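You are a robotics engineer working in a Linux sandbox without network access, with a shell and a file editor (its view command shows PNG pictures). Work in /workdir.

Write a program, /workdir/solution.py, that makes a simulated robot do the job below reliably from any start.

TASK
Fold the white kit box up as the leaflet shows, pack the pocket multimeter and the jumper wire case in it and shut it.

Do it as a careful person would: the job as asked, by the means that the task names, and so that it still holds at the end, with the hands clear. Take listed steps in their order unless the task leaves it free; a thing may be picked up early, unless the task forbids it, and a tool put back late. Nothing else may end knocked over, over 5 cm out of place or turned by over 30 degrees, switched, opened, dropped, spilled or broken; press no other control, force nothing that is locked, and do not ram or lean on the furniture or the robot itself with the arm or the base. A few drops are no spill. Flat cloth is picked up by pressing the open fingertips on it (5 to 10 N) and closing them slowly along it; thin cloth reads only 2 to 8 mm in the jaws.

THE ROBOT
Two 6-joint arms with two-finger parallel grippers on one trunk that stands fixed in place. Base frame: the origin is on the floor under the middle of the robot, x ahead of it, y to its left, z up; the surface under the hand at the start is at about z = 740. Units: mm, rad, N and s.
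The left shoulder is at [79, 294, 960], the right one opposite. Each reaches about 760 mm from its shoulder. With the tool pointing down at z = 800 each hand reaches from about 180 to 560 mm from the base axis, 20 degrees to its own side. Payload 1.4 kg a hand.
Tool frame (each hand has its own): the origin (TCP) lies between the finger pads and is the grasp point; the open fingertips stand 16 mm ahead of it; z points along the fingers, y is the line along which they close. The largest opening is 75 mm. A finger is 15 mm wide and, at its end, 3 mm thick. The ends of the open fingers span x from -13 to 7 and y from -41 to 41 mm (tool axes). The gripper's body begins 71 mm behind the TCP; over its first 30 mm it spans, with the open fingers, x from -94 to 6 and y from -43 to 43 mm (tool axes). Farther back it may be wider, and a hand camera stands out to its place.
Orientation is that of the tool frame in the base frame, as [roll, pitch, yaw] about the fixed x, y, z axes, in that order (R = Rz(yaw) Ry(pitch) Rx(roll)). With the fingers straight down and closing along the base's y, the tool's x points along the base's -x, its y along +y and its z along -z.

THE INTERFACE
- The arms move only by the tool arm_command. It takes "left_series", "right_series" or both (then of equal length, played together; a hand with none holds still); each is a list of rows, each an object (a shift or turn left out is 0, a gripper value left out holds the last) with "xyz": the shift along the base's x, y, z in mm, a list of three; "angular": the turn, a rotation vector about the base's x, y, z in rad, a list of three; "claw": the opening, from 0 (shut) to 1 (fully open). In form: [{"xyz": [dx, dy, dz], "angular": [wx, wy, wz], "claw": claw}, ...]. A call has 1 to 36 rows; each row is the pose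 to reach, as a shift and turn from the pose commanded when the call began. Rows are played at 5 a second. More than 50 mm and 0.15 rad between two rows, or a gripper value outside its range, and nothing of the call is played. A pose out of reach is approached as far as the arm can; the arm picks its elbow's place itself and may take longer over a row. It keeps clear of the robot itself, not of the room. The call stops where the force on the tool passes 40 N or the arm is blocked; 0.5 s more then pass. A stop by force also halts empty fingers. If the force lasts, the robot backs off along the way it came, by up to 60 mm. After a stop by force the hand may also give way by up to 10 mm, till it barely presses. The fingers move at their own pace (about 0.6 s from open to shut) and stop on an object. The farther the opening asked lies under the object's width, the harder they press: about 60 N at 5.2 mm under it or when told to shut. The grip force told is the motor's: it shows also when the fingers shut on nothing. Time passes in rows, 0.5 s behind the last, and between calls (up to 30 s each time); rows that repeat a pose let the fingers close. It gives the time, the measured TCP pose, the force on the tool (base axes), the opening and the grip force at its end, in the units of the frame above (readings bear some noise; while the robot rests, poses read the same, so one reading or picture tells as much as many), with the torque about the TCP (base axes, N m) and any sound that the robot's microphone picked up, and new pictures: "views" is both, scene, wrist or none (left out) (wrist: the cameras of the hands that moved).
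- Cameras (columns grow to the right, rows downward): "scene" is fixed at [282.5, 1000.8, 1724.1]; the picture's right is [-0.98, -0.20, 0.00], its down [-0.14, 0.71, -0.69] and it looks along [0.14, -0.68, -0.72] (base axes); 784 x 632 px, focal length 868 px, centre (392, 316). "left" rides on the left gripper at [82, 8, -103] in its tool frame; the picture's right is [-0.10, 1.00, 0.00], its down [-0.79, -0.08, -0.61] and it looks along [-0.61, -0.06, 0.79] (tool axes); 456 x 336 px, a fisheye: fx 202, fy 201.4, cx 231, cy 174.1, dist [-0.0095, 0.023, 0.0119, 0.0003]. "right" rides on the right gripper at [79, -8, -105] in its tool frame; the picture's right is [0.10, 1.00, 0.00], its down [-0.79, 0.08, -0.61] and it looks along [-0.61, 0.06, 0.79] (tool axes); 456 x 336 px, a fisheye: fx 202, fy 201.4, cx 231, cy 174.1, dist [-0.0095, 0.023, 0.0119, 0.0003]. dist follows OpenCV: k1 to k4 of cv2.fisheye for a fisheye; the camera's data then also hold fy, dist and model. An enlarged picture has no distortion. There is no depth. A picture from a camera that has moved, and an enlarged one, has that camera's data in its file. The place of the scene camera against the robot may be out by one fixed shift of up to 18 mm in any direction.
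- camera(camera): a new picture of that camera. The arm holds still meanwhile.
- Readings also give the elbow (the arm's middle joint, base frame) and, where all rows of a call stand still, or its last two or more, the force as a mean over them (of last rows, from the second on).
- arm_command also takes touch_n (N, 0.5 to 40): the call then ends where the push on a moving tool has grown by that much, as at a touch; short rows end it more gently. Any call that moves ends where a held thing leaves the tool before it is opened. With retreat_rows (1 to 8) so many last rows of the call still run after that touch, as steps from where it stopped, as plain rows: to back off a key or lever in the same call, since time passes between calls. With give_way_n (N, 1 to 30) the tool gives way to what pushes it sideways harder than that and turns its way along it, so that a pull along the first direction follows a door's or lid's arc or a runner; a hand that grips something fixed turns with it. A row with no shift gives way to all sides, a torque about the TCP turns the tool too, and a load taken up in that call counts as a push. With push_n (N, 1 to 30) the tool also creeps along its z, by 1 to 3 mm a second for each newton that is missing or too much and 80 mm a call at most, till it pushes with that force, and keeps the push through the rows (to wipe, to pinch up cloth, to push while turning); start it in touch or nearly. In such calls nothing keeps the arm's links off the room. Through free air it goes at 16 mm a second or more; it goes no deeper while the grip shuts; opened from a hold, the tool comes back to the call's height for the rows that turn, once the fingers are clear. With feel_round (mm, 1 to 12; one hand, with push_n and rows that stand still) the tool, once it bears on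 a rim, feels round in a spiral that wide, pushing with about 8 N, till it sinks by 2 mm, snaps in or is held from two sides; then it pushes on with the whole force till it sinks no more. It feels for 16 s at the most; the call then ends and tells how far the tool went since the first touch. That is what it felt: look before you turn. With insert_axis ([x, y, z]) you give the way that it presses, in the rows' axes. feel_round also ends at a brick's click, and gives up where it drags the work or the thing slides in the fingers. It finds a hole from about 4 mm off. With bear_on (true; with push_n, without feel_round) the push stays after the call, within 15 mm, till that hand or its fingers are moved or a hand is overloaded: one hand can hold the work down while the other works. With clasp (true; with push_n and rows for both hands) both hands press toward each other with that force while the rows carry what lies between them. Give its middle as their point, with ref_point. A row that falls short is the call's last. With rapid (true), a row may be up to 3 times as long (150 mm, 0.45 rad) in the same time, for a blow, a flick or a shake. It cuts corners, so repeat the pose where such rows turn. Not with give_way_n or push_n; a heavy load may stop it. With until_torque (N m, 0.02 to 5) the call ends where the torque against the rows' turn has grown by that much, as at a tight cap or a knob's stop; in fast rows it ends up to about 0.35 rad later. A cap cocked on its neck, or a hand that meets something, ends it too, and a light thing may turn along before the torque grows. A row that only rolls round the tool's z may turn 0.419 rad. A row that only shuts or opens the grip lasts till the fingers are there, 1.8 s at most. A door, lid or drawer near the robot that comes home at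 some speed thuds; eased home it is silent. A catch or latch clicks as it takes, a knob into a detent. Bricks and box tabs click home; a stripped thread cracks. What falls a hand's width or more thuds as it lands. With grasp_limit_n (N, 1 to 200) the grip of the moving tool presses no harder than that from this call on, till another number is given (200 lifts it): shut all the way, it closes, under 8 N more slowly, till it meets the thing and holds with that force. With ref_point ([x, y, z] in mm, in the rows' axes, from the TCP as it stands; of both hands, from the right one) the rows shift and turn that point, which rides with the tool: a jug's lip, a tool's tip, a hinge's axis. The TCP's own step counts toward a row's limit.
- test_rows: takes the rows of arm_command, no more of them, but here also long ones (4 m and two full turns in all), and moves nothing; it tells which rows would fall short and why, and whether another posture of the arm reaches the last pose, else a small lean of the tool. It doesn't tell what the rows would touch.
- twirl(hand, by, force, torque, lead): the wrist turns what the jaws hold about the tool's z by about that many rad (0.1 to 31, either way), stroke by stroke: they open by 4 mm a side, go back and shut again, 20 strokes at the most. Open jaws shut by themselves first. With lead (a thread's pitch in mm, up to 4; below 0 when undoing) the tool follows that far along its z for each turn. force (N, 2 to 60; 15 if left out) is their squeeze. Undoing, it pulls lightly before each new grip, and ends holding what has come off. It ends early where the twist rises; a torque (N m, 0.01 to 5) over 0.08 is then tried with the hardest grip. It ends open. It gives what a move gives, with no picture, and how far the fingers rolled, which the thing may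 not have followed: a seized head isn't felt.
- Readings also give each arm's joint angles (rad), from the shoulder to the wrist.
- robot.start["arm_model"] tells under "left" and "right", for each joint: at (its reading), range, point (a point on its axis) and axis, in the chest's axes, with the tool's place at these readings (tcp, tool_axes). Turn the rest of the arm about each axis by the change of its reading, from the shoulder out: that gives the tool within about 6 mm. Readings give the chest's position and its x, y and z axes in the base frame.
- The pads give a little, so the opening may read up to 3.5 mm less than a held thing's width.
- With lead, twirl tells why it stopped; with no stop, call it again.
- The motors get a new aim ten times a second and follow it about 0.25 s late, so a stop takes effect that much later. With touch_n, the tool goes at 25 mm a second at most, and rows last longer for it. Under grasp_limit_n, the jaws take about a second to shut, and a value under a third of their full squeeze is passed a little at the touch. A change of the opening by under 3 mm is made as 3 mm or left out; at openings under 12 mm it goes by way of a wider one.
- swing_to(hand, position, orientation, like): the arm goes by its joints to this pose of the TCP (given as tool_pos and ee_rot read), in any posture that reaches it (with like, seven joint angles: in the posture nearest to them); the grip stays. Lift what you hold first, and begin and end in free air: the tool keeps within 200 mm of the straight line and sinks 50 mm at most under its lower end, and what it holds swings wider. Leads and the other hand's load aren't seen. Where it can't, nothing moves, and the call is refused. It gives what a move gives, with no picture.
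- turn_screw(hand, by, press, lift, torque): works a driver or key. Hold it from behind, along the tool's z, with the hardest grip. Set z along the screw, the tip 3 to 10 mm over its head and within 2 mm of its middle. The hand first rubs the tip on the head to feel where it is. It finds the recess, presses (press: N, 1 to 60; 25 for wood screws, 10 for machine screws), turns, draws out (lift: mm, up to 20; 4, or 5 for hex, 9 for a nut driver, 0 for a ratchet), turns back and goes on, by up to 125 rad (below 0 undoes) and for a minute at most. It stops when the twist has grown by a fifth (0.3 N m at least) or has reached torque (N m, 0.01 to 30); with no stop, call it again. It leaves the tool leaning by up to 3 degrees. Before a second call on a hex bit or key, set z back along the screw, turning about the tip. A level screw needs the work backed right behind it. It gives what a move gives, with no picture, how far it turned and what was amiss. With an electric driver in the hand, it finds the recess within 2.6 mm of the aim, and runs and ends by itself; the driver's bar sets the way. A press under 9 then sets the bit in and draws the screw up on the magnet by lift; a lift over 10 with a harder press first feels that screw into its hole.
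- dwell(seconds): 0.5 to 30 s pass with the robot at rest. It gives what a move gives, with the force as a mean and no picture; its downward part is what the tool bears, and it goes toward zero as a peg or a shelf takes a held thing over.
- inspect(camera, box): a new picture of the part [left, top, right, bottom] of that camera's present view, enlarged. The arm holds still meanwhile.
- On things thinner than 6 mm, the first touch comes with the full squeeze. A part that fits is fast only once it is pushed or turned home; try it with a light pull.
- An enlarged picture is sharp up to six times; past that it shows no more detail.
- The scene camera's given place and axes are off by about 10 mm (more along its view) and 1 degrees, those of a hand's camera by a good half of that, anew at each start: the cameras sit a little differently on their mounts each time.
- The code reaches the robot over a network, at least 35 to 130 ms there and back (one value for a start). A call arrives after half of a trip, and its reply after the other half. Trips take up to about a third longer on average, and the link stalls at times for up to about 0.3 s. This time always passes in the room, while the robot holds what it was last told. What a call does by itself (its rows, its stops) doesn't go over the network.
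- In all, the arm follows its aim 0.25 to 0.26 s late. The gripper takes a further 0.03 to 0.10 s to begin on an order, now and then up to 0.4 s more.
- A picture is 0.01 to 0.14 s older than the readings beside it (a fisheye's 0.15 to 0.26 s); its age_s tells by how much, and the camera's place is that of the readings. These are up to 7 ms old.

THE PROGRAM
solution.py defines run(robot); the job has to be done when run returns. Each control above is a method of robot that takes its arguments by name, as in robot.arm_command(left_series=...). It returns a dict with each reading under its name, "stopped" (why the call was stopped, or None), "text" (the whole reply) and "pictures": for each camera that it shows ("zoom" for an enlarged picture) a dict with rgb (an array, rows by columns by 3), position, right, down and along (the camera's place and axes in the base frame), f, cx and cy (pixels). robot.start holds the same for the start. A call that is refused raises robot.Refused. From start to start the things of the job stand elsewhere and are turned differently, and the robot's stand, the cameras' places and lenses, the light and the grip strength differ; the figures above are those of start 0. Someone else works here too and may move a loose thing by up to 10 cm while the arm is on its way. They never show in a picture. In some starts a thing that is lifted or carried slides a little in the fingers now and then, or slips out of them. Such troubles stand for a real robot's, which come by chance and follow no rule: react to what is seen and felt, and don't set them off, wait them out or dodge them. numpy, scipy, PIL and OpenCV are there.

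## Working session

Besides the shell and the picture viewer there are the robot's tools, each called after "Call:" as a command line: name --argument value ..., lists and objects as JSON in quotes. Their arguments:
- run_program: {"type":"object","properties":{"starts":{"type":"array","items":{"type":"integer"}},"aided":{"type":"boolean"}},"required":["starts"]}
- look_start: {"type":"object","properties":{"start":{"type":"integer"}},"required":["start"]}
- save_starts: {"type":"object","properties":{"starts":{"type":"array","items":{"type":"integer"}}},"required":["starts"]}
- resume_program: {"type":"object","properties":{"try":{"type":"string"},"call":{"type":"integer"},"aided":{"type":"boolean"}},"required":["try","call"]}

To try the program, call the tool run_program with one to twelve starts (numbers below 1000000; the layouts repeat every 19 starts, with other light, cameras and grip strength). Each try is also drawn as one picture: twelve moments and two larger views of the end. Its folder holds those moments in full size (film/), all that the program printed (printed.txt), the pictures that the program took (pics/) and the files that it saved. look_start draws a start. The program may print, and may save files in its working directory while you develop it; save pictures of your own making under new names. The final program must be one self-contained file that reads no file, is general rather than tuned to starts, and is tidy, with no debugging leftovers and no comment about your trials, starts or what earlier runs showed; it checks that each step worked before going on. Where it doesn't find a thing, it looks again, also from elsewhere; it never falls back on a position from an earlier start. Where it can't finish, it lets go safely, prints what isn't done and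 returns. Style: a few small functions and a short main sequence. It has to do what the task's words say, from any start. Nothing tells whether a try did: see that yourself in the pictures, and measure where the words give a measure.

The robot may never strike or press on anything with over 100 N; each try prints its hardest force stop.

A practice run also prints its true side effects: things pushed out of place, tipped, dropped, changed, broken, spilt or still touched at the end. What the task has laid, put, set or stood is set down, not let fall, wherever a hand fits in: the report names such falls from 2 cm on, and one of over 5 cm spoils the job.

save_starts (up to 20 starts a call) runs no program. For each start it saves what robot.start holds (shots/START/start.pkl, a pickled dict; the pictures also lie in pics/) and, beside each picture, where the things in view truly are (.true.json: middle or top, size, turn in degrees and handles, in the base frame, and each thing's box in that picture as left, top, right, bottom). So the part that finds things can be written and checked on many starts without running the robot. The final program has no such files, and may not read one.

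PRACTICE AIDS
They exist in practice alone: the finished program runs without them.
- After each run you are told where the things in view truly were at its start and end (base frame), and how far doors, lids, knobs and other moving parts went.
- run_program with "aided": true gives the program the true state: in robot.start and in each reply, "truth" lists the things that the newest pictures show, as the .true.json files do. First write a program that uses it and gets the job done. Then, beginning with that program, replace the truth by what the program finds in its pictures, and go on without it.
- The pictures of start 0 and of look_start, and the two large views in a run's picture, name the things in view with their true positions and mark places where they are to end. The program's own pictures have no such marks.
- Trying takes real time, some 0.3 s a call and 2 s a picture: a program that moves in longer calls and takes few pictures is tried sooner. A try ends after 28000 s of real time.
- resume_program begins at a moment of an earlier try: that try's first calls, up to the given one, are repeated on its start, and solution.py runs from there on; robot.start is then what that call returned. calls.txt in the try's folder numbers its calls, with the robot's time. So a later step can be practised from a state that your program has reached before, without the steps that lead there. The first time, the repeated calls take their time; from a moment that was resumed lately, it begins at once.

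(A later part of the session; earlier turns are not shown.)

```bash
cd /workdir && cat src/e_packing.py src/f_job.py dev/aid.py lg.sh at.sh
```

```text
# ---------------------------------------------------------------- packing and shutting

SLOTS = {'pocket multimeter': (42, 8, CARD), 'jumper wire case': (-42, 8, CARD)}
ITEM_SOLE = np.array([(x, y, 0) for x in (-28, 0, 28) for y in np.linspace(-58, 58, 7)])


def gap(blocks, points):
    return min([block.gaps(np.pad(points, ((0, 0), (0, 1)))).min() for block in blocks], default=np.inf)


def taking(frame, flip, tilt, along):
    """The step in which the open jaws stand astride a thing's width, tilted along its length."""
    axes = (frame @ turn(X, tilt) @ turn(Z, 90 * flip) @ turn(Y, 180))[:3, :3]
    return Step(pose(axes, apply(frame, (0, along, 4 + abs(tilt) / 8)) - axes @ TIP), WIDEST)


def low_way(rig, name, take, put):
    """Steps that carry an item no higher than it must go to clear what lies on its way."""
    blocks = rig.box.blocks() + [block for block in rig.things.values() if block.name != name]
    sole = apply(inverse(take.pose) @ rig.things[name].frame, ITEM_SOLE * (1.3, 1.1, 1))
    way = [chain('right', q)[0] for q in np.linspace(joints_for('right', take.pose), joints_for('right', put.pose), 16)]
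    way = [shift(0, 0, take.pose[2, 3] - T[2, 3]) @ T for T in way]
    rises = [next((rise for rise in (18, 40) if gap(blocks, apply(T, sole) + rise * Z) > 11), 70) for T in way]
    return [Step(T, 0).lifted(max(rises[max(k - 1, 0):k + 2])) for k, T in enumerate(way)]


def transfer(rig, name, goals):
    """Pick an item up and set it down at one of the goals, which are pairs of cost and frame."""
    arm, width = rig.arms['right'], ITEM_SIZES[name][0]

    def steps(choice):
        return [taking(frame, *choice[1:]) for frame in (rig.things[name].frame, choice[0])]

    def room(choice):
        take, put = steps(choice)
        return rig.alone('right', [take, take.back(70), put.lifted(70), put._replace(width=width + 10)], but=[name])

    options = [(cost + abs(tilt) / 4 + along / 4, (goal, flip, tilt, along * -np.sign(tilt))) for cost, goal in goals
               for flip in (1, -1) for tilt in (0, 15, -15, 30, -30, 45, -45, 55, -55) for along in (0, 25)]
    choice, rig.worker = best_of('carry the ' + name, options, room), 'right'
    rig.park('left')
    rig.travel('right', steps(choice)[0].back(70))
    if not find_item(rig, name, [Picture(rig, 'right')]) or room(choice) < -2:
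        raise Failed(f'the {name} is not where it was')
    take, put = steps(choice)
    rig.move('right', [take.back(70), take.back(30)], pace=20, squeeze=FIRM)
    rig.settle('right', 1.5)
    rig.move('right', [take], pace=8)
    if abs(rig.grip('right', 0, 30) - width) > 5:
        raise Failed(f'the jaws missed the {name}')
    peek(rig, 'taken', 'right')
    arm.trim *= 0
    put = put._replace(width=0)
    rig.move('right', low_way(rig, name, take, put), pace=25)
    peek(rig, 'carried', 'right')
    rig.move('right', [put.lifted(12)], pace=15)
    rig.settle('right', 1.5)
    rig.move('right', [put.lifted(-2)._replace(force=-2 * Z)], pace=4)
    peek(rig, 'down', 'right')
    rig.grip('right', width + 10)
    rig.things[name] = item_at(name, choice[0])
    rig.move('right', [put._replace(width=width + 10).back(70)], pace=20)


def set_aside(rig, name, boxes):
    """Put an item where the right hand reaches it well, clear of the box in each of these places."""
    blocks = sum((box.blocks() for box in boxes), [block for block in rig.things.values() if block.name != name])
    spots = sorted(itertools.product(range(280, 541, 20), range(-400, -179, 20), range(0, 180, 45)),
                   key=lambda spot: np.hypot(spot[0] - 380, spot[1] + 260))
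    free = (spot for spot in spots for sole in [apply(on_table(*spot), ITEM_SOLE)]
            if on_top(rig.table, sole).min() > 12 and gap(blocks, sole + 2 * Z) > 32)
    transfer(rig, name, [(k / 4, on_table(x, y, yaw + turned))
                         for k, (x, y, yaw) in enumerate(itertools.islice(free, 12)) for turned in (0, 180)])
    seek(rig, name)


def pack(rig, name):
    try:
        transfer(rig, name, [(0, rig.box.frame @ shift(*SLOTS[name]) @ turn(Z, yaw)) for yaw in (0, 180)])
    except NoRoom:
        set_aside(rig, name, [rig.box])


def pushing(box, axes, wall, lid, radius):
    """The step in which a finger's back bears on the lid from behind."""
    frame = box.folded({'back wall': wall, 'lid': lid}).frames['lid']
    if wall + lid >= 90:
        return touching(axes, apply(frame, (0, 128.7 + radius, 0)), frame[:3, 2])
    corner = apply(frame, (0, 283, 0))
    return touching(axes, corner - (153 - radius) * Z + 3 * box.frame[:3, 1], -box.frame[:3, 1])


def horn_at(box, tilt, roll, x, depth=8):
    """The step in which the shut fingers lie over the front wall's inner edge, as a ramp for the flap."""
    axes = pointing(heading(box.frame) - 90, tilt, roll)
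    under = np.array([-1.5, -np.sign(axes[2, 1]) * (3.2 + depth * 0.22), 16 - depth])
    return Step(pose(axes, apply(box.frame, (x, -73.9, 51.5)) - axes @ under), 0)


def shut_lid(rig, name):
    """The left hand swings the lid over and presses it down, while the right one guides its flap in."""
    def horning(choice):
        horn, outward = horn_at(rig.box, *choice), -6 * rig.box.frame[:3, 1]
        return [horn.moved(30 * Z - outward), horn.moved(-outward)], [horn._replace(force=-2 * Z), horn.back(40)]

    def closing(choice):
        box, (roll, lean) = rig.box, choice
        wall, lid = box.angles['back wall'], box.angles[name]

        def at(wall, lid):
            share = np.clip((wall + lid - 100) / 50, 0, 1)
            return pushing(box, pointing(heading(box.frame) + 90, lean * share, roll), wall, lid, 125 - 20 * share)

        first = at(wall, lid).moved(22 * box.frame[:3, 1])
        up = [at(angle, lid) for angle in np.linspace(wall, 90, 5)]
        return [first.lifted(50), first], up + [at(90, angle) for angle in np.linspace(lid, 68, 8)], [at(90, 78), at(90, 90)]

    def room(choice):
        horn, (coming, over, down) = horning(choice[0])[1], closing(choice[1])
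        return min(rig.clearance('left', (coming + over)[::2] + down, moving=['back wall'], mate=rig.arms['right'].bulk(horn)),
                   rig.alone('right', horn))

    options = [(tilt - 30 + abs(x) / 8 + (lean - 25) / 3, ((tilt, flip, x), (roll, lean))) for tilt, flip, x, roll, lean
               in itertools.product((30, 35), (90, -90), (0, -25, 25), (90, -90), (25, 35))]
    choice = best_of('shut the lid', options, room)
    coming, (horn, withdrawn) = approach(rig, 'right', horning, choice[0])
    rig.move('right', coming, pace=8, squeeze=FIRM)
    rig.settle('right')
    rig.move('right', [horn], pace=3)
    peek(rig, 'horn', 'right')
    coming, over, (almost, shut) = approach(rig, 'left', closing, choice[1])
    ahead = -rig.box.frame[:3, 1]
    rig.move('left', coming, pace=15, squeeze=FIRM)
    rig.move('left', over, pace=12)
    peek(rig, 'over', 'left')
    for force in (2, 5, 8, 12):
        rig.move('left', [almost._replace(force=force * (ahead / 4 - Z))], pace=8, rest=2)
    peek(rig, 'pressed', 'left')
    rig.move('left', [shut._replace(force=8 * (ahead / 3 - Z))], pace=8)
    rig.move('right', [withdrawn], pace=5)
    peek(rig, 'out', 'left')
    rig.park('right')
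    rig.move('left', [shut._replace(force=12 * (ahead / 3 - Z))], pace=8)
    rig.wait(6)
    rig.move('left', [shut], pace=10)
    rig.move('left', [shut.lifted(12)], pace=4)
    rig.move('left', [shut.lifted(90)], pace=10)
    rig.belief.expect({'back wall': 88, name: 93}, 3)


# ---------------------------------------------------------------- the job

BEST_PLACE = np.array([382, 55, -2])  # where both arms reach all round the box
TRIES = 5


def station(rig):
    """The best place for the box that has the table under it and keeps clear of the leaflet, and how much better it is."""
    box = Box(pose(), rig.box.angles)
    rim = edge_points(box, slice(None, None, 8))
    borne = [(x, y, 0) for x in (-85, 85) for y in (-70, 70)] + [
        apply(box.crease(name), (edge.depth + 18, 0, edge.alongs[1])) for name, edge in EDGES.items() if box.angles[name] < 15]

    def cost(place):
        frame = on_table(*place)
        lacks = -on_top(rig.table, apply(frame, borne)).min(), 22 - gap([rig.things['leaflet']], apply(frame, rim))
        return np.linalg.norm((place - BEST_PLACE) * (1, 0.7, 3)) + 4 * np.maximum(lacks, 0).sum()

    best = min(BEST_PLACE + np.mgrid[-40:61:5, -30:31:15, -14:11:2].reshape(3, -1).T, key=cost)
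    return on_table(*best), cost(rig.belief.mean[PLACE_PART]) - cost(best)


def route(rig, goal):
    """The box at places along a way to the goal that keeps clear of the leaflet."""
    start, shares = rig.box.frame, np.linspace(0, 1, 9)
    routes = [(bow / 5 + abs(power - 1), [
        Box(pose(blend(start, goal, s ** power)[:3, :3], blend(start, goal, s)[:3, 3] - bow * np.sin(np.pi * s) * X),
            rig.box.angles) for s in shares]) for bow in (0, 25, 50) for power in (1, 0.5, 2)]
    return max(routes, key=lambda r: min(gap([rig.things['leaflet']], edge_points(box)) - r[0] for box in r[1][1:]))[1]


def carry(rig, walls, way):
    """Take the box by a standing wall and slide it along the way."""
    def steps(choice):
        wall, grasp = choice
        held = [grasp.astride(box.crease(wall), box.angles[wall], 27, 0) for box in [rig.box] + way[1:]]
        opened, loose = (step._replace(width=30) for step in (held[0], held[-1]))
        return [opened.back(50), opened], held[1:], [loose, loose.back(50)]

    def room(choice):
        coming, _, leaving = steps(choice)
        return min(rig.alone(choice[1].hand, part, box=box, moving=[choice[0]])
                   for part, box in ((coming, way[0]), (leaving, way[-1])))

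    options = [(cost, (wall, grasp)) for wall in walls for cost, grasp in grasps(HANDS, (-35, 0, 35), (0, 15, 25, 35))]
    choice = best_of('move the box', options, room)
    hand = choice[1].hand
    rig.park(other(hand))
    coming, held, leaving = approach(rig, hand, steps, choice)
    rig.move(hand, coming, pace=15)
    grip_card(rig, hand)
    rig.move(hand, held, pace=15, rest=1)
    release(rig, hand, leaving)
    rig.belief.reset(PLACE_PART, (*way[-1].frame[:2, 3], heading(way[-1].frame)), (5, 5, 2))
    overview(rig)


def bring_near(rig):
    """Once a wall stands to take it by, slide the box to where it is best worked on. Items in its way go aside."""
    walls = [name for name in ('right side', 'left side') if rig.box.angles[name] > 70]
    goal, gain = station(rig)
    if walls and gain > 16:
        way = route(rig, goal)
        for name in ITEM_SIZES:
            sole = apply(rig.things[name].frame, ITEM_SOLE) + 2 * Z
            if not packed(rig, name) and min(gap(box.blocks(), sole) - margin for box, margin in zip(way[1:], [8] * 7 + [25])) < 0:
                set_aside(rig, name, way)
                debug_done(rig, 'aside ' + name)
        carry(rig, walls, way)
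        debug_done(rig, 'carried')


def packed(rig, name):
    return (np.abs(apply(inverse(rig.box.frame) @ rig.things[name].frame, ITEM_SOLE)[:, :2]) < (88, 76)).all()


def withdraw(rig):
    """Open the jaws and take both hands off the work."""
    for hand, arm in rig.arms.items():
        if arm.pose[2, 3] < TABLE + 90:
            loose = Step(arm.pose, min(max(arm.width + 14, arm.step.width), WIDEST))
            rig.play(hand, [loose], rest=2)
            rig.play(hand, [loose.back(35), loose.back(35).lifted(40)], pace=15)


def achieve(rig, name, done, action, *arguments):
    """Do a step, and look at what has come of it, until it is done."""
    for _ in range(TRIES):
        if done():
            return
        try:
            bring_near(rig)
            action(rig, name, *arguments)
        except Failed as trouble:
            print(f'Trying again, as {trouble}.')
            withdraw(rig)
            if name not in ITEM_SIZES:
                for item in ITEM_SIZES: pass
        overview(rig, [name] if name in PANELS else [])
        debug_done(rig, action.__name__ + ' ' + name)
    if not done():
        raise Failed(f'the {name} is not in its place')


def fold(rig, name, least, action, *arguments):
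    achieve(rig, name, lambda: rig.box.angles[name] > least, action, *arguments)


def stand_up(rig, name, least, action, *arguments):
    fold(rig, name, 19, nip)
    fold(rig, name, least, action, *arguments)


def fold_up(rig):
    sides = ['right side', 'left side']
    for name in sides if rig.box.frame[0, 3] < 400 else sides[::-1]:
        stand_up(rig, name, 83, bend, 153, 16)
    for name in ('right front ear', 'left front ear'):
        fold(rig, name, 83, fold_ear)
    achieve(rig, 'wall top', lambda: rolled_by(rig.box) > 19 or rig.box.angles['front wall'] > 30, nip)
    fold(rig, 'front wall', 35, raise_front)
    achieve(rig, 'front wall', lambda: rig.clicks and rig.box.angles['front wall'] > 80, lock_front)
    for name in ('left back ear', 'right back ear'):
        fold(rig, name, 83, fold_ear)
    for name in ('right lid wing', 'left lid wing'):
        stand_up(rig, name, 90, bend, 158, 8)
    stand_up(rig, 'lid flap', 68, bend_flap)
    fold(rig, 'back wall', 15, raise_lid)


def job(rig):
    if rig.table is None:
        survey(rig)
        debug_done(rig, 'survey')
    fold_up(rig)
    for name in SLOTS:
        achieve(rig, name, lambda: packed(rig, name), pack)
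    fold(rig, 'lid', 85, shut_lid)
    for hand in HANDS:
        rig.park(hand)
# development harness: builds the namespace from src/*.py and compares with the truth where it is given
import glob,pickle,os,json,time,sys
for f in sorted(glob.glob('/workdir/src/*.py')): exec(compile(open(f).read(),f,'exec'))
np.set_printoptions(suppress=True,precision=1,linewidth=200)
RIG=[None]; QUIET=[' ']; PEEK=[True]; FITS=[]
def fmt(a):
    if isinstance(a,(float,np.floating)): return round(float(a),1)
    if isinstance(a,tuple): return tuple(fmt(x) for x in a)
    if isinstance(a,dict): return {k:fmt(v) for k,v in a.items()}
    return a
def debug(*a):
    line=' '.join(str(fmt(x)) for x in a)
    if line[0] not in QUIET: print(line,flush=True)
    if LOGFILE[0]: open(LOGFILE[0],'a').write(line+'\n')
LOGFILE=[None]
def describe(o):
    if isinstance(o,np.ndarray) and o.shape==(4,4): return f'@{o[0,3]:.0f},{o[1,3]:.0f},{heading(o):.0f}'
    if isinstance(o,Step): return f"z{np.round(o.pose[:3,2],2).tolist()} x{np.round(o.pose[:3,0],2).tolist()}".replace(' ','')
    if isinstance(o,tuple): return ' '.join(str(describe(x)) for x in o)
    return fmt(o)
TRUTH={}; HIDE=[]
def true_box(reply):
    new={t['name'].replace('white kit box','').strip() or 'base':t for t in reply.get('truth') or []}
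    TRUTH.update(new)
    if 'base' not in TRUTH: return None
    ang={k:t['now'] for k,t in TRUTH.items() if 'now' in t}
    b=TRUTH['base']; x0=np.r_[b['centre'][:2],b['yaw']]
    flat=Box(pose(),ang)
    loc=[];tgt=[]
    for k,t in new.items():
        if 'pivot' in t:
            a=flat.crease(k); loc.append((a[:3,3],a[:3,2])); tgt.append(t['pivot'])
    def res(x):
        B=on_table(*x); out=[x[:2]-x0[:2],[(x[2]-x0[2])*.7]]
        for (p,a),t in zip(loc,tgt): out.append(np.cross(apply(B,p)-t,B[:3,:3]@a))
        return np.concatenate(out)
    return Box(on_table(*least_squares(res,x0).x),ang)
SHORT=lambda k:''.join(w[0] for w in k.split())+('' if k!='lid flap' else 'p')
LONG={SHORT(k):k for k in PANELS}
def place_of(box): return f"{box.frame[0,3]:.0f},{box.frame[1,3]:.0f},{heading(box.frame):.1f}"
def show(box): return place_of(box)+' '+' '.join(f'{SHORT(k)}={v:.0f}' for k,v in box.angles.items() if abs(v)>1)
def off(rig,box):
    "truth where it differs from the belief"
    if box is None: return ''
    d=inverse(rig.box.frame)@box.frame
    return f"| d{d[0,3]:.0f},{d[1,3]:.0f},{heading(d):.1f} "+(f"z{TRUTH['base']['centre'][2]} " if TRUTH['base']['centre'][2]>742 else '')+' '.join(f'{SHORT(k)}={v:.0f}' for k,v in box.angles.items() if abs(v-rig.box.angles[k])>2.5)
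def debug_reply(rig,reply):
    rig.reply=reply
    for l in reply['text'].split('\n'):
        if not re.match('left|right|chest|time|stop',l): debug('TEXT',l[:150])
RES=[]
def debug_fit(picture,pixels,fitting,surprise,res):
    RES.append((fitting.mean(),np.median(np.abs(res)),surprise))
    FITS.append(f'{fitting.sum()}/{len(fitting)}s{surprise:.0f}')
    if LOGFILE[0] and hasattr(picture,'number'):
        im=cv2.resize(picture.rgb,None,fx=2,fy=2).astype('u1')[...,::-1].copy()
        for p,f in zip(pixels,fitting): cv2.circle(im,tuple(np.int32((2*p+.5)*8)),10,(255,0,0) if f else (0,0,255),-1,cv2.LINE_AA,3)
        cv2.imwrite(f'fit{picture.number:03d}.jpg',im)
def fits():
    s=' '.join(FITS); FITS.clear(); return s
def debug_look(rig,picture): debug(' look',picture.number,fits(),show(rig.box),off(rig,rig.seen))
_init=Picture.__init__
def _picture(self,rig,hand):
    robot=rig.robot
    class Spy:
        def camera(s,**k):
            r=robot.camera(**k); rig.seen=true_box(r); return r
        def dwell(s,**k): return robot.dwell(**k)
    rig.robot=Spy()
    try: _init(self,rig,hand)
    finally: rig.robot=robot
    rig.shots=self.number=getattr(rig,'shots',0)+1
    if LOGFILE[0]: pickle.dump(({**vars(self),'rgb':self.rgb.astype('f2')},dump(rig),rig.seen and (rig.seen.frame,rig.seen.angles)),open(f'shot{self.number:03d}.pkl','wb'))
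Picture.__init__=_picture
def peek(rig,tag,hand):
    box=true_box(rig.robot.camera(camera=hand)) if PEEK[0] and TRUTH and tag[0]!=' ' else None
    a=rig.arms[hand]; B=inverse(rig.box.frame); e=B[:3,:3]@(a.pose[:3,3]-a.step.pose[:3,3]); de=np.degrees(B[:3,:3]@rotvec(a.pose[:3,:3]@a.step.pose[:3,:3].T))
    s=f"{hand[0]} {apply(B@a.pose,(5,a.width/2,16))}{apply(B@a.pose,(5,-a.width/2,16))} e{e}{de} w{a.width} F{np.round(rig.reply[hand+'_contact_force']).astype(int)}"
    debug(f" [{rig.reply['time_s']}]",tag,' '.join(s.split()),off(rig,box))
def key(r): return '/workdir/dev/states/'+'_'.join(f'{v:.1f}' for v in [r['time_s'],*r['left_tool_pos'],*r['right_tool_pos'],*r['left_ee_rot'][:0]])+'.pkl'
def nums(f): return np.array(os.path.basename(f)[:-4].split('_'),float)
def dump(rig):
    D={k:v for k,v in vars(rig).items() if k not in('robot','arms','belief','things','seen','reply')}
    return D,{h:{**vars(a),'step':tuple(a.step)} for h,a in rig.arms.items()},(rig.belief.mean,rig.belief.spread),{k:tuple(b) for k,b in rig.things.items()},TRUTH
def restore(rig,S):
    vars(rig).update(S[0]); rig.belief.update(*S[2]); rig.things={k:Block(*b) for k,b in S[3].items()}; TRUTH.update(S[4])
    for h,a in S[1].items(): vars(rig.arms[h]).update(a); rig.arms[h].step=Step(*a['step'])
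def debug_done(rig,what):
    "a checkpoint"
    debug(f"[{rig.reply['time_s']}] #{getattr(rig,'shots',0)}",what,fits(),'>',*[f'{SHORT(k)}={v:.0f}' for k,v in rig.box.angles.items() if abs(v-LAST.get(k,0))>2.5],place_of(rig.box),off(rig,getattr(rig,'seen',None)))
    LAST.update(rig.box.angles)
    if LOGFILE[0]: pickle.dump(dump(rig),open(key(rig.reply),'wb'))
LAST={}
def begin(robot):
    rig=Rig(robot); RIG[0]=rig; rig.reply=robot.start; LOGFILE[0]='log.txt'
    if robot.start['time_s']>0:
        near=[f for f in sorted(glob.glob('/workdir/dev/states/*.pkl'),key=os.path.getmtime) if (np.abs(nums(f)-nums(key(robot.start)))<[1.5]+[.6]*6).all()]
        restore(rig,pickle.load(open(near[-1],'rb'))); LAST.update(rig.box.angles)
    return rig
def debug_travel(rig,hand,way,room):
    if room<4: rig.clearance(hand,way,working=False); debug('travel',hand,room,rig.tightest)
def debug_plan(what,choice,room_of):
    if choice is not None:
        r=room_of(choice); debug('plan' if r<3 else ' plan',what,describe(choice),r,RIG[0].tightest)
#!/bin/bash
# lg.sh FROM TO [START] : lines of the last run's log between two patterns
d=$(ls -d /workdir/runs/*_start${3:-*} | tail -1); sed -n "/$1/,/$2/p" $d/log.txt | cut -c1-${W:-175} | head -${N:-40}
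#!/bin/bash
# at.sh TIME : the calls of the last run near that time
d=$(ls -d /workdir/runs/* | tail -1); echo $d; awk -v t=$1 '$2>t-0.35 && $2<t+0.35 && $4!="camera"' $d/calls.txt
```

```bash
cd /workdir && cat dev/x15.py dev/dry.py dev/fake.py dev/map.py solution.py; grep -n "def bend" -A42 dev/src_076/d_folding.py | head -90; ls dev/src_076 runs | tail -20
```

```text
from lib import *
DQ={'left':np.radians([0.04,0.5,-0.45,0.28,-0.65,-5.03]),'right':np.radians([-1.16,2.22,-2.56,3.6,0.17,-3.37])}
MODEL=pickle.load(open('/workdir/shots/15/start.pkl','rb'))['arm_model']
B=pose(rot([0,0,np.radians(4.7)]),[408,105,740])
def C(h,Tb):
    T=B@Tb; q=ik(T,h)
    assert margin(T,h)>0,(h,q)
    return fk(MODEL[h],q-DQ[h])@inv(fk(MODEL[h],q))@T
def true(b,h,tip=(0,0,16)):
    T=b.at(h);q=ik(T,h)
    return app(inv(B)@fk(MODEL[h],q+DQ[h])@inv(fk(MODEL[h],q))@T,tip)
def d(a): return np.radians(a)
K=np.array([70,70,70,10,10,10.])
def jac(h,q):
    T=fk(MODEL[h],q)
    return np.array([np.r_[(fk(MODEL[h],q+e)[:3,3]-T[:3,3])/1e3,rotvec(fk(MODEL[h],q+e)[:3,:3]@T[:3,:3].T)]/1e-5 for e in np.eye(6)*1e-5])
def CF(h,Tb,F,tip=(0,0,16)):
    T=B@Tb;q=ik(T,h);assert margin(T,h)>0,(h,q)
    F=B[:3,:3]@np.array(F,float)
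    dq=jac(h,q)@np.r_[F,np.cross(T[:3,:3]@np.array(tip)/1e3,F)]/K
    return fk(MODEL[h],q-DQ[h]+dq)@inv(fk(MODEL[h],q))@T
exec(open('/workdir/dev/fake.py').read())
OUT=[]
def debug(*a):
    if str(a[0])[0]!=' ': OUT.append(' '.join(str(fmt(x)) for x in a))
def print_(*a): OUT.append(a[0])
def debug_done(rig,what):
    if what=='carried': OUT.append('carried '+place_of(rig.box))
    if 'aside' in what: OUT.append(what+describe(rig.things[what[6:]].frame))
def one(n):
    global print
    p=print; print=print_; OUT.clear(); t=time.time(); rig=layout(n)
    try: job(rig)
    except Failed as e: OUT.append('FAILED '+str(e))
    print=p
    return f'{n} ({time.time()-t:.0f}s): '+'; '.join(list(dict.fromkeys(OUT)))
if __name__=='__main__':
    from multiprocessing import Pool
    for r in Pool(2).imap(one,eval(sys.argv[1])): print(r[:600],flush=True)
# offline stand-in for the robot: follows commands exactly, takes no pictures
exec(open('/workdir/dev/aid.py').read())
START=pickle.load(open('/workdir/shots/15/start.pkl','rb'))
class Fake:
    def __init__(s): s.start=START; s.r={**START,'text':'time'}; s.rows=0; s.calls=0; s.limit=0; s.item=2
    def arm_command(s,**k):
        s.calls+=1; s.limit=k.get('grasp_limit_n',s.limit)
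        for h in HANDS:
            if h+'_series' in k:
                r=k[h+'_series'][-1]; s.rows+=len(k[h+'_series'])
                s.r[h+'_tool_pos']=np.array(s.r[h+'_tool_pos'])+r['xyz']
                s.r[h+'_ee_rot']=(Rotation.from_rotvec(r['angular'])*Rotation.from_euler('xyz',s.r[h+'_ee_rot'])).as_euler('xyz')
                s.r[h+'_gripper_width']=max({12:45,30:52}.get(s.limit,6.5),r['claw']*75)
        return {**s.r,'text':'heard: click' if s.r['left_gripper_width']==22 else 'time'}
    def dwell(s,**k): return s.r
PEEK[0]=False
def debug_reply(rig,reply): rig.reply=reply
def look(rig,hand): pass
def Picture(rig,hand): pass
def find_item(*a): return True
def overview(rig,names=()): vantage(rig,rig.worker,apply(rig.box.frame,(0,0.7*np.mean([np.mean(PANELS[n].outline,0)[1] for n in names] or [60]),0)),330)
def fake_rig(x,y,yaw):
    rig=Rig(Fake()); RIG[0]=rig; rig.belief.reset(PLACE_PART,(x,y,yaw),1); rig.park('left'); rig.park('right'); return rig
def seek(rig,name): vantage(rig,'right',rig.things[name].frame[:3,3],300)
LEAF={0:(613,254,-13,190,-392),1:(564,104,10,153,-494),2:(560,256,-6,149,-401),3:(694,226,-3,292,-296),4:(705,202,-5,288,-449),5:(603,153,-5,192,-494),6:(554,190,6,152,-398),7:(552,194,-4,153,-443),8:(607,160,-3,148,-407),9:(692,136,7,236,-443),15:(635,175,11,200,-430)}
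def layout(n):
    T={t['name']:t for t in json.load(open(f'/workdir/shots/{n}/pics/000_scene.true.json'))['things']}; P=lambda k:(*T[k]['centre'][:2],T[k]['yaw'])
    rig=fake_rig(*P('white kit box')); x,y,a,near,end=LEAF[n]
    rig.things={'leaflet':leaflet_at(on_table(x,y,a)),**{k:item_at(k,on_table(*P(k))) for k in ITEM_SIZES}}
    rig.table=np.array([(near,end),(800,end),(800,700),(near,700)],float); return rig
exec(open('/workdir/dev/fake.py').read())
QUIET+=list('ptST'); ROOMS=[]; TRAV=[]
def debug(*a):
    if a[0].strip()=='plan': ROOMS.append((a[3],a[1],a[4]))
    if a[0]=='travel': ROOMS.append((a[2]+4,'travel',a[3]))
def ear(rig,name):
    for _ in range(3):
        if rig.box.angles[name]<84: fold_ear(rig,name)
SEQ=[(nip,'right side'),(bend,'right side',153,16),(nip,'left side'),(bend,'left side',153,16),(ear,'right front ear'),(ear,'left front ear'),(nip,'wall top'),(raise_front,'front wall'),(lock_front,'front wall'),
(ear,'left back ear'),(ear,'right back ear'),(nip,'right lid wing'),(bend,'right lid wing',158,8),(nip,'left lid wing'),(bend,'left lid wing',158,8),(nip,'lid flap'),(bend_flap,'lid flap'),(raise_lid,'back wall'),(pack,'pocket multimeter'),(pack,'jumper wire case'),(shut_lid,'lid')]
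AFTER=[{'right side':26},{'right side':89,'right front ear':-15,'right back ear':-15},{'left side':26},{'left side':89,'left front ear':-15,'left back ear':-15},{'right front ear':88},{'left front ear':88},rolled(0,26),rolled(50,24),rolled(89,180),{'left back ear':88},{'right back ear':88},{'right lid wing':26},{'right lid wing':95},{'left lid wing':26},{'left lid wing':95},{'lid flap':26},{'lid flap':76},{'back wall':24},{},{},{}]
def one(p):
    rig=fake_rig(*p); out=[]; why=[]
    for (f,*a),after in zip(SEQ,AFTER):
        ROOMS.clear()
        if f is pack: rig.things[a[0]]=item_at(a[0],on_table(380,-280,60))
        try: f(rig,*a); overview(rig,list(after)[:1])
        except Failed as e:
            ROOMS.append((-9,str(e),'')); rig.park('left'); rig.park('right')
        rig.belief.expect(after); m=min(ROOMS); out.append('X' if m[0]<-2 else 'o' if m[0]<3 else str(int(m[0])) if m[0]<10 else '.')
        if m[0]<3: why.append(f'{m[1]}:{m[2]}')
    o=''.join(out); return p,o[:4]+' '+o[4:6]+' '+o[6:9]+' '+o[9:11]+' '+o[11:17]+' '+o[17:],why,rig.robot.calls,rig.robot.rows
if __name__=='__main__':
    from multiprocessing import Pool
    P=eval(sys.argv[1])
    for p,o,why,c,r in Pool(2).imap(one,P): print(p,o,*(why[:4]+[c,r] if len(sys.argv)>2 else []),flush=True)
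exec(open('/workdir/dev/aid.py').read())
def run(robot):
    job(begin(robot))
164:def bend(rig, name, depth, alongs, hands=HANDS, peak=153, force=27, seconds=7):
165-    """Take a raised panel between the jaws and crease it far enough over that it springs back to about upright."""
166-    crease, now = rig.box.crease(name), rig.box.angles[name]
167-
168-    def steps(grasp):
169-        opened, closing, radius = pinching(grasp, crease, depth, now)
170-
171-        def pressing(angle, lean, width, push, radius=depth - 11):
172-            force = moment / radius * ray(angle + 90) * (angle > 120) - push * ray(84)
173-            return grasp.step(crease, radius * ray(angle) + CARD / 2 * ray(angle - 90), lean, width, -1, crease[:3, :3] @ force)
174-
175-        moment = CREASE_MOMENT * (len(hands) == 1)
176-        over = swinging(grasp, crease, 85, 124, radius, moment)
177-        lean = min(108, 90 + np.degrees(((depth - 11) * ray(peak)[1] - 2) / 22))
178-        down = [pressing(141, 118, 12, force - 8), pressing((141 + peak) / 2, lean + 6, 19, force - 4),
179-                pressing(peak, lean, 22, force)]
180-        back = [pressing(140, 108, 26, 0), pressing(115, 100, 30, 0), pressing(80, 92, 34, 0)]
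181-        return opened, closing, over, down, back + [back[-1].back(50)]
182-
183-    grasp = best_of('bend the ' + name, grasps(hands, alongs, (0, 15, 25, 35)), lambda g: rig.alone(
184-        g.hand, sum(steps(g), [])[::2], moving=[name]))
185-    hand, (opened, closing, over, down, back) = grasp.hand, steps(grasp)
186-    if len(hands) > 1:
187-        rig.park(other(hand))
188-    else:
189-        hold(rig, other(hand), opened + over[::2] + down)
190-    if not pinch(rig, hand, opened, closing):
191-        rig.move(hand, [rig.arms[hand].step.back(50)], pace=20)
192-        return False
193-    rig.move(hand, over, pace=20)
194-    rig.settle(hand, 4)
195-    peek(rig, 'settled', hand, hand)
196-    rig.move(hand, down[:1], pace=8)
197-    peek(rig, 'in', hand, hand)
198-    rig.settle(hand, 3)
199-    peek(rig, 'settled', hand, hand)
200-    rig.move(hand, down[1:], pace=10)
201-    rig.wait(seconds)
202-    peek(rig, 'peak', hand, hand)
203-    rig.arms[hand].trim *= 0
204-    rig.move(hand, back, pace=14)
205-    return True
206-
--
208:def bend_flap(rig, peak=129):
209-    """Crease the flap so that it rests short of square, to spring against the front wall and hold the lid shut."""
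210-    crease, now = rig.box.crease('lid flap'), rig.box.angles['lid flap']
211-
212-    def steps(grasp):
213-        opened, closing, radius = pinching(grasp, crease, 38.3, now)
214-        back = swinging(grasp, crease, peak, 0.62 * peak, radius)
215-        loose = back[-1]._replace(width=30)
216-        return opened, closing, swinging(grasp, crease, 85, peak, radius), back, [loose, loose.back(50)]
217-
218-    opened, closing, over, back, leaving = steps(best_of('bend the flap', grasps(['left'], (-30, 0, 30), (0, 15, 25)), lambda g: rig.alone(
219-        'left', sum(steps(g), [])[::2], moving=['lid flap'])))
220-    hold(rig, 'right', opened + over)
221-    pinch(rig, 'left', opened, closing)
222-    rig.move('left', over, pace=20)
223-    rig.settle('left', 3)
224-    rig.wait(7)
225-    peek(rig, 'peak', 'left', 'left')
226-    rig.arms['left'].trim *= 0
227-    rig.move('left', back, pace=20)
228-    rig.move('left', leaving[:1], rest=2)
229-    rig.move('left', leaving[1:], pace=20)
230-
231-
232-def twisting(grasp, crease, now, start, peak, radius):
233-    """Steps that take a panel between the jaws from the end of its crease, and roll it round that."""
234-    opened = grasp.step(crease, radius * ray(now), start, 44)
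235-    over = swinging(grasp, crease, start, peak, radius)
236-    back = swinging(grasp, crease, peak, 0.58 * peak, radius)
237-    loose = back[-1]._replace(width=24)
238-    return [opened.back(35), opened], over, back, [loose, loose.back(35)]
239-
240-
241-def twist(rig, hand, name, options, steps, moving):
242-    holder = other(hand)
243-    stands = [rig.arms[holder].bulk([step]) for _, step in holds(rig, holder) if rig.alone(holder, [step]) > 6]
244-
245-    def room(choice):
246-        work = sum(steps(choice), [])[::2]
247-        own, bulk = rig.alone(hand, work, moving=moving), rig.arms[hand].bulk(work)
248-        return own if own < -2 else min(own, max(apart(bulk, stand) for stand in stands))
249-
250-    coming, over, back, leaving = steps(best_of('fold the ' + name, options, room))
067_start15
068_start15
069_start15
070_start15
071_start15
072_start15
073_start15
074_start15
075_start15
076_start0
076_start1
076_start2
076_start3
076_start4
076_start5
076_start6
076_start7
076_start8
076_start9
077_start15
```

```bash
cd /workdir && N=70 W=230 ./lg.sh survey 'xxxx' 15
```

```text
[50.5] #10 survey 233/244s1 233/243s0 177/179s3 220/226s1 153/159s2 160/166s1 179/187s2 176/207s1 239/249s2 134/141s1 215/227s1 > 407,104,4.5 | d1,1,0.2 
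 plan raise the left side left 0 0 1 31.9 strain
 look 11 119/122s1 406,105,4.2  | d2,0,0.5 
STOP stopped in row 4 (left hand): the force on the tool passed its limit at 40 N (the readings are from after the stop); the commanded pose is now the measured one []
 [86.0]  rocked l [-88.2 8.5 -2.4][-88.2 8.5 -2.4] e[ 18.5 2.1 -11.6][-0.7 -3.2 -1. ] w0.0 F[ 8 2 22] 
 plan look z[0.02,-0.26,-0.97]x[-0.07,0.96,-0.26] 52.3 joints
[91.8] #12 nip left side 157/161s1 157/161s0 > 406,105,4.2 | d1,0,0.5 
 plan raise the left side left 0 0 1 31.9 strain
 look 13 115/117s0 405,105,4.1  | d2,-0,0.6 
 [110.3]  rocked l [-75.5 4.8 -1.9][-141.4 5. 11.3] e[-0.8 -1.7 -4.7][ 0.5 -0.4 -0.3] w67.2 F[-2 -1 23] 
 [120.7]  rocked l [-76.9 4.4 -1.6][-136.5 4.7 21. ] e[-1.4 -2. -4.1][-0. 0.2 -0.2] w63.7 F[-1 -2 24] 
 [132.0]  rocked l [-79.2 4.6 -1.7][-133.9 4.8 19.5] e[-1.2 -1.8 -4.9][-0.2 0.5 -0.2] w58.7 F[-1 -1 26] 
STOP stopped in row 2 (left hand): the force on the tool passed its limit at 40 N (the readings are from after the stop); the commanded pose is now the measured one []
 [141.8]  rocked l [-91.2 6.5 -1.5][-134.3 6.4 16.4] e[-7. -0. -6.6][-0.1 1.9 0.2] w46.7 F[ 0 -2 23] 
 plan look z[0.02,-0.26,-0.97]x[-0.07,0.96,-0.26] 52.5 joints
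[147.6] #14 nip left side 156/162s1 158/162s0 > ls=23 406,105,4.3 | d1,-1,0.5 
 plan bend the left side left 0 0 1 22.8 joints
 look 15 117/122s1 405,105,4.2 ls=25 | d2,-1,0.6 
 [164.3]  pinched l [-92.6 3.5 35.1][-94.8 3.5 34.8] e[ 5.2 -2.8 1.6][-0.7 -2. 0.1] w2.2 F[0 3 2] 
 [185.5] peak l [-46.7 5.8 1.2][-68.1 5.8 8.4] e[ -2.5 -0.5 -10.9][-0.6 0.6 0.2] w22.6 F[ 0 -1 3] | d48,0,3.6 ls=83
 plan look z[0.02,-0.26,-0.97]x[-0.07,0.96,-0.26] 52.9 joints
 box [447.  103.    7.2] 0.26
[191.5] #16 bend left side 88/169s4 156/159s4 156/158s1 > ls=67 444,107,6.3 | d2,1,0.4 ls=63
 plan bend the left side left 0 -15 1 32.5 joints
 look 17 117/126s1 443,107,6.4 ls=68 lbe=1 | d4,0,0.3 ls=63
 [209.3]  pinched l [-95.7 -2.4 35.5][-97.6 -2.4 35.2] e[ 2.6 -2.3 2. ][-0.4 -0.5 0.3] w1.9 F[0 1 3] 
 [231.2] peak l [-48. 3.9 1.2][-68.9 3.9 8.3] e[ -3.5 3.7 -11.1][ 0.5 0.5 -0.3] w22.1 F[0 0 4] | d46,-3,2.4 ls=85
 plan look z[0.03,-0.26,-0.97]x[-0.11,0.96,-0.26] 44.5 joints
 box [480.  103.    9.4] 0.26
[237.2] #18 bend left side 93/178s4 157/161s4 157/160s1 > ls=70 479,107,7.6 | d1,-0,0.4 ls=66
 plan bend the left side left 0 -25 1 34.7 joints
 look 19 118/129s1 478,107,7.6 ls=71 | d3,0,0.4 ls=66
 [256.1]  pinched l [-97.7 0.8 34.2][-99.6 0.8 34. ] e[0.6 0.7 0.7][ 0.4 -0.5 0. ] w1.9 F[1 0 2] 
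 [276.0] peak l [-43.7 5.6 1.3][-65.2 5.6 8.2] e[ 0.3 5.2 -11. ][ 1.4 -0.2 -0.3] w22.6 F[0 0 3] | d34,-4,1.7 ls=102
 plan look z[0.03,-0.26,-0.97]x[-0.13,0.96,-0.26] 31.8 joints
 box [498.  100.   10.6] 0.35
[282.4] #20 bend left side 88/172s4 105/109s3 105/109s1 > ls=74 508,106,8.9 | d2,0,0.3 ls=71
 plan move the box left side left 0 0 1 23.5 stand
 look 21 67/84s1 506,105,9.3 ls=74 | d5,1,-0.1 ls=71
 plan look z[-0.0,-0.0,-1.0]x[0.03,1.0,-0.0] 20.5 joints
[301.2] #22 carried 156/161s2 156/161s1 > 385,64,-0.2 | d5,3,0.5 ls=72
 plan bend the left side left 0 0 1 21.2 joints
 look 23 113/130s1 383,63,0.0 ls=76 lbe=1 | d7,3,0.3 ls=72
 [317.4]  pinched l [-96.4 5.3 31.5][-98.6 5.3 31.3] e[ 1.7 -1.1 -2. ][-0.3 -0.7 0. ] w2.2 F[ 1 -1 0] 
 [335.7] peak l [-37.8 3.9 0.1][-59. 4.2 6.3] e[ 5.8 -2.2 -12.4][-1.1 -1.7 -0.5] w22.1 F[-1 -2 4] | d40,-2,1.8 ls=106
 plan look z[0.0,-0.26,-0.97]x[-0.0,0.97,-0.26] 53.7 joints
 box [420.  55.   1.] 0.28
[342.0] #24 bend left side 85/172s4 159/164s3 159/164s1 > 418,59,0.7 | d5,3,0.4 ls=70
 plan move the box left side left 0 0 1 23.3 stand
 look 25 116/131s1 416,59,1.0 ls=74 lbe=1 | d7,3,0.1 ls=70
 plan look z[-0.0,-0.0,-1.0]x[0.03,1.0,-0.0] 19.9 joints
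[359.4] #26 carried 157/162s2 156/162s1 > ls=77 378,55,-1.9 | d2,3,0.4 ls=75
 plan bend the left side left 0 0 1 21.2 joints
 look 27 117/130s1 376,56,-1.7 ls=78 lbe=1 | d4,2,0.3 ls=75
 [373.4]  pinched l [-94.3 5.9 31.7][-96.4 5.9 31.5] e[ 3.9 -0.6 -1.8][-0.2 -0.8 -0.2] w2.2 F[ 1 -1 1] 
 [391.3] peak l [-42.2 3.9 0.1][-63.3 4.1 6.8] e[ 1.9 -2.3 -12.3][-0.9 -0.3 -0.1] w22.1 F[-1 -1 4] | d36,-2,2.2 ls=103
 plan look z[-0.01,-0.26,-0.97]x[0.03,0.97,-0.26] 54.3 joints
 box [408.   49.   -0.7] 0.28
[397.5] #28 bend left side 32/182s1 156/158s3 156/158s1 > ls=75 407,52,-0.9 | d4,3,0.6 ls=70
```

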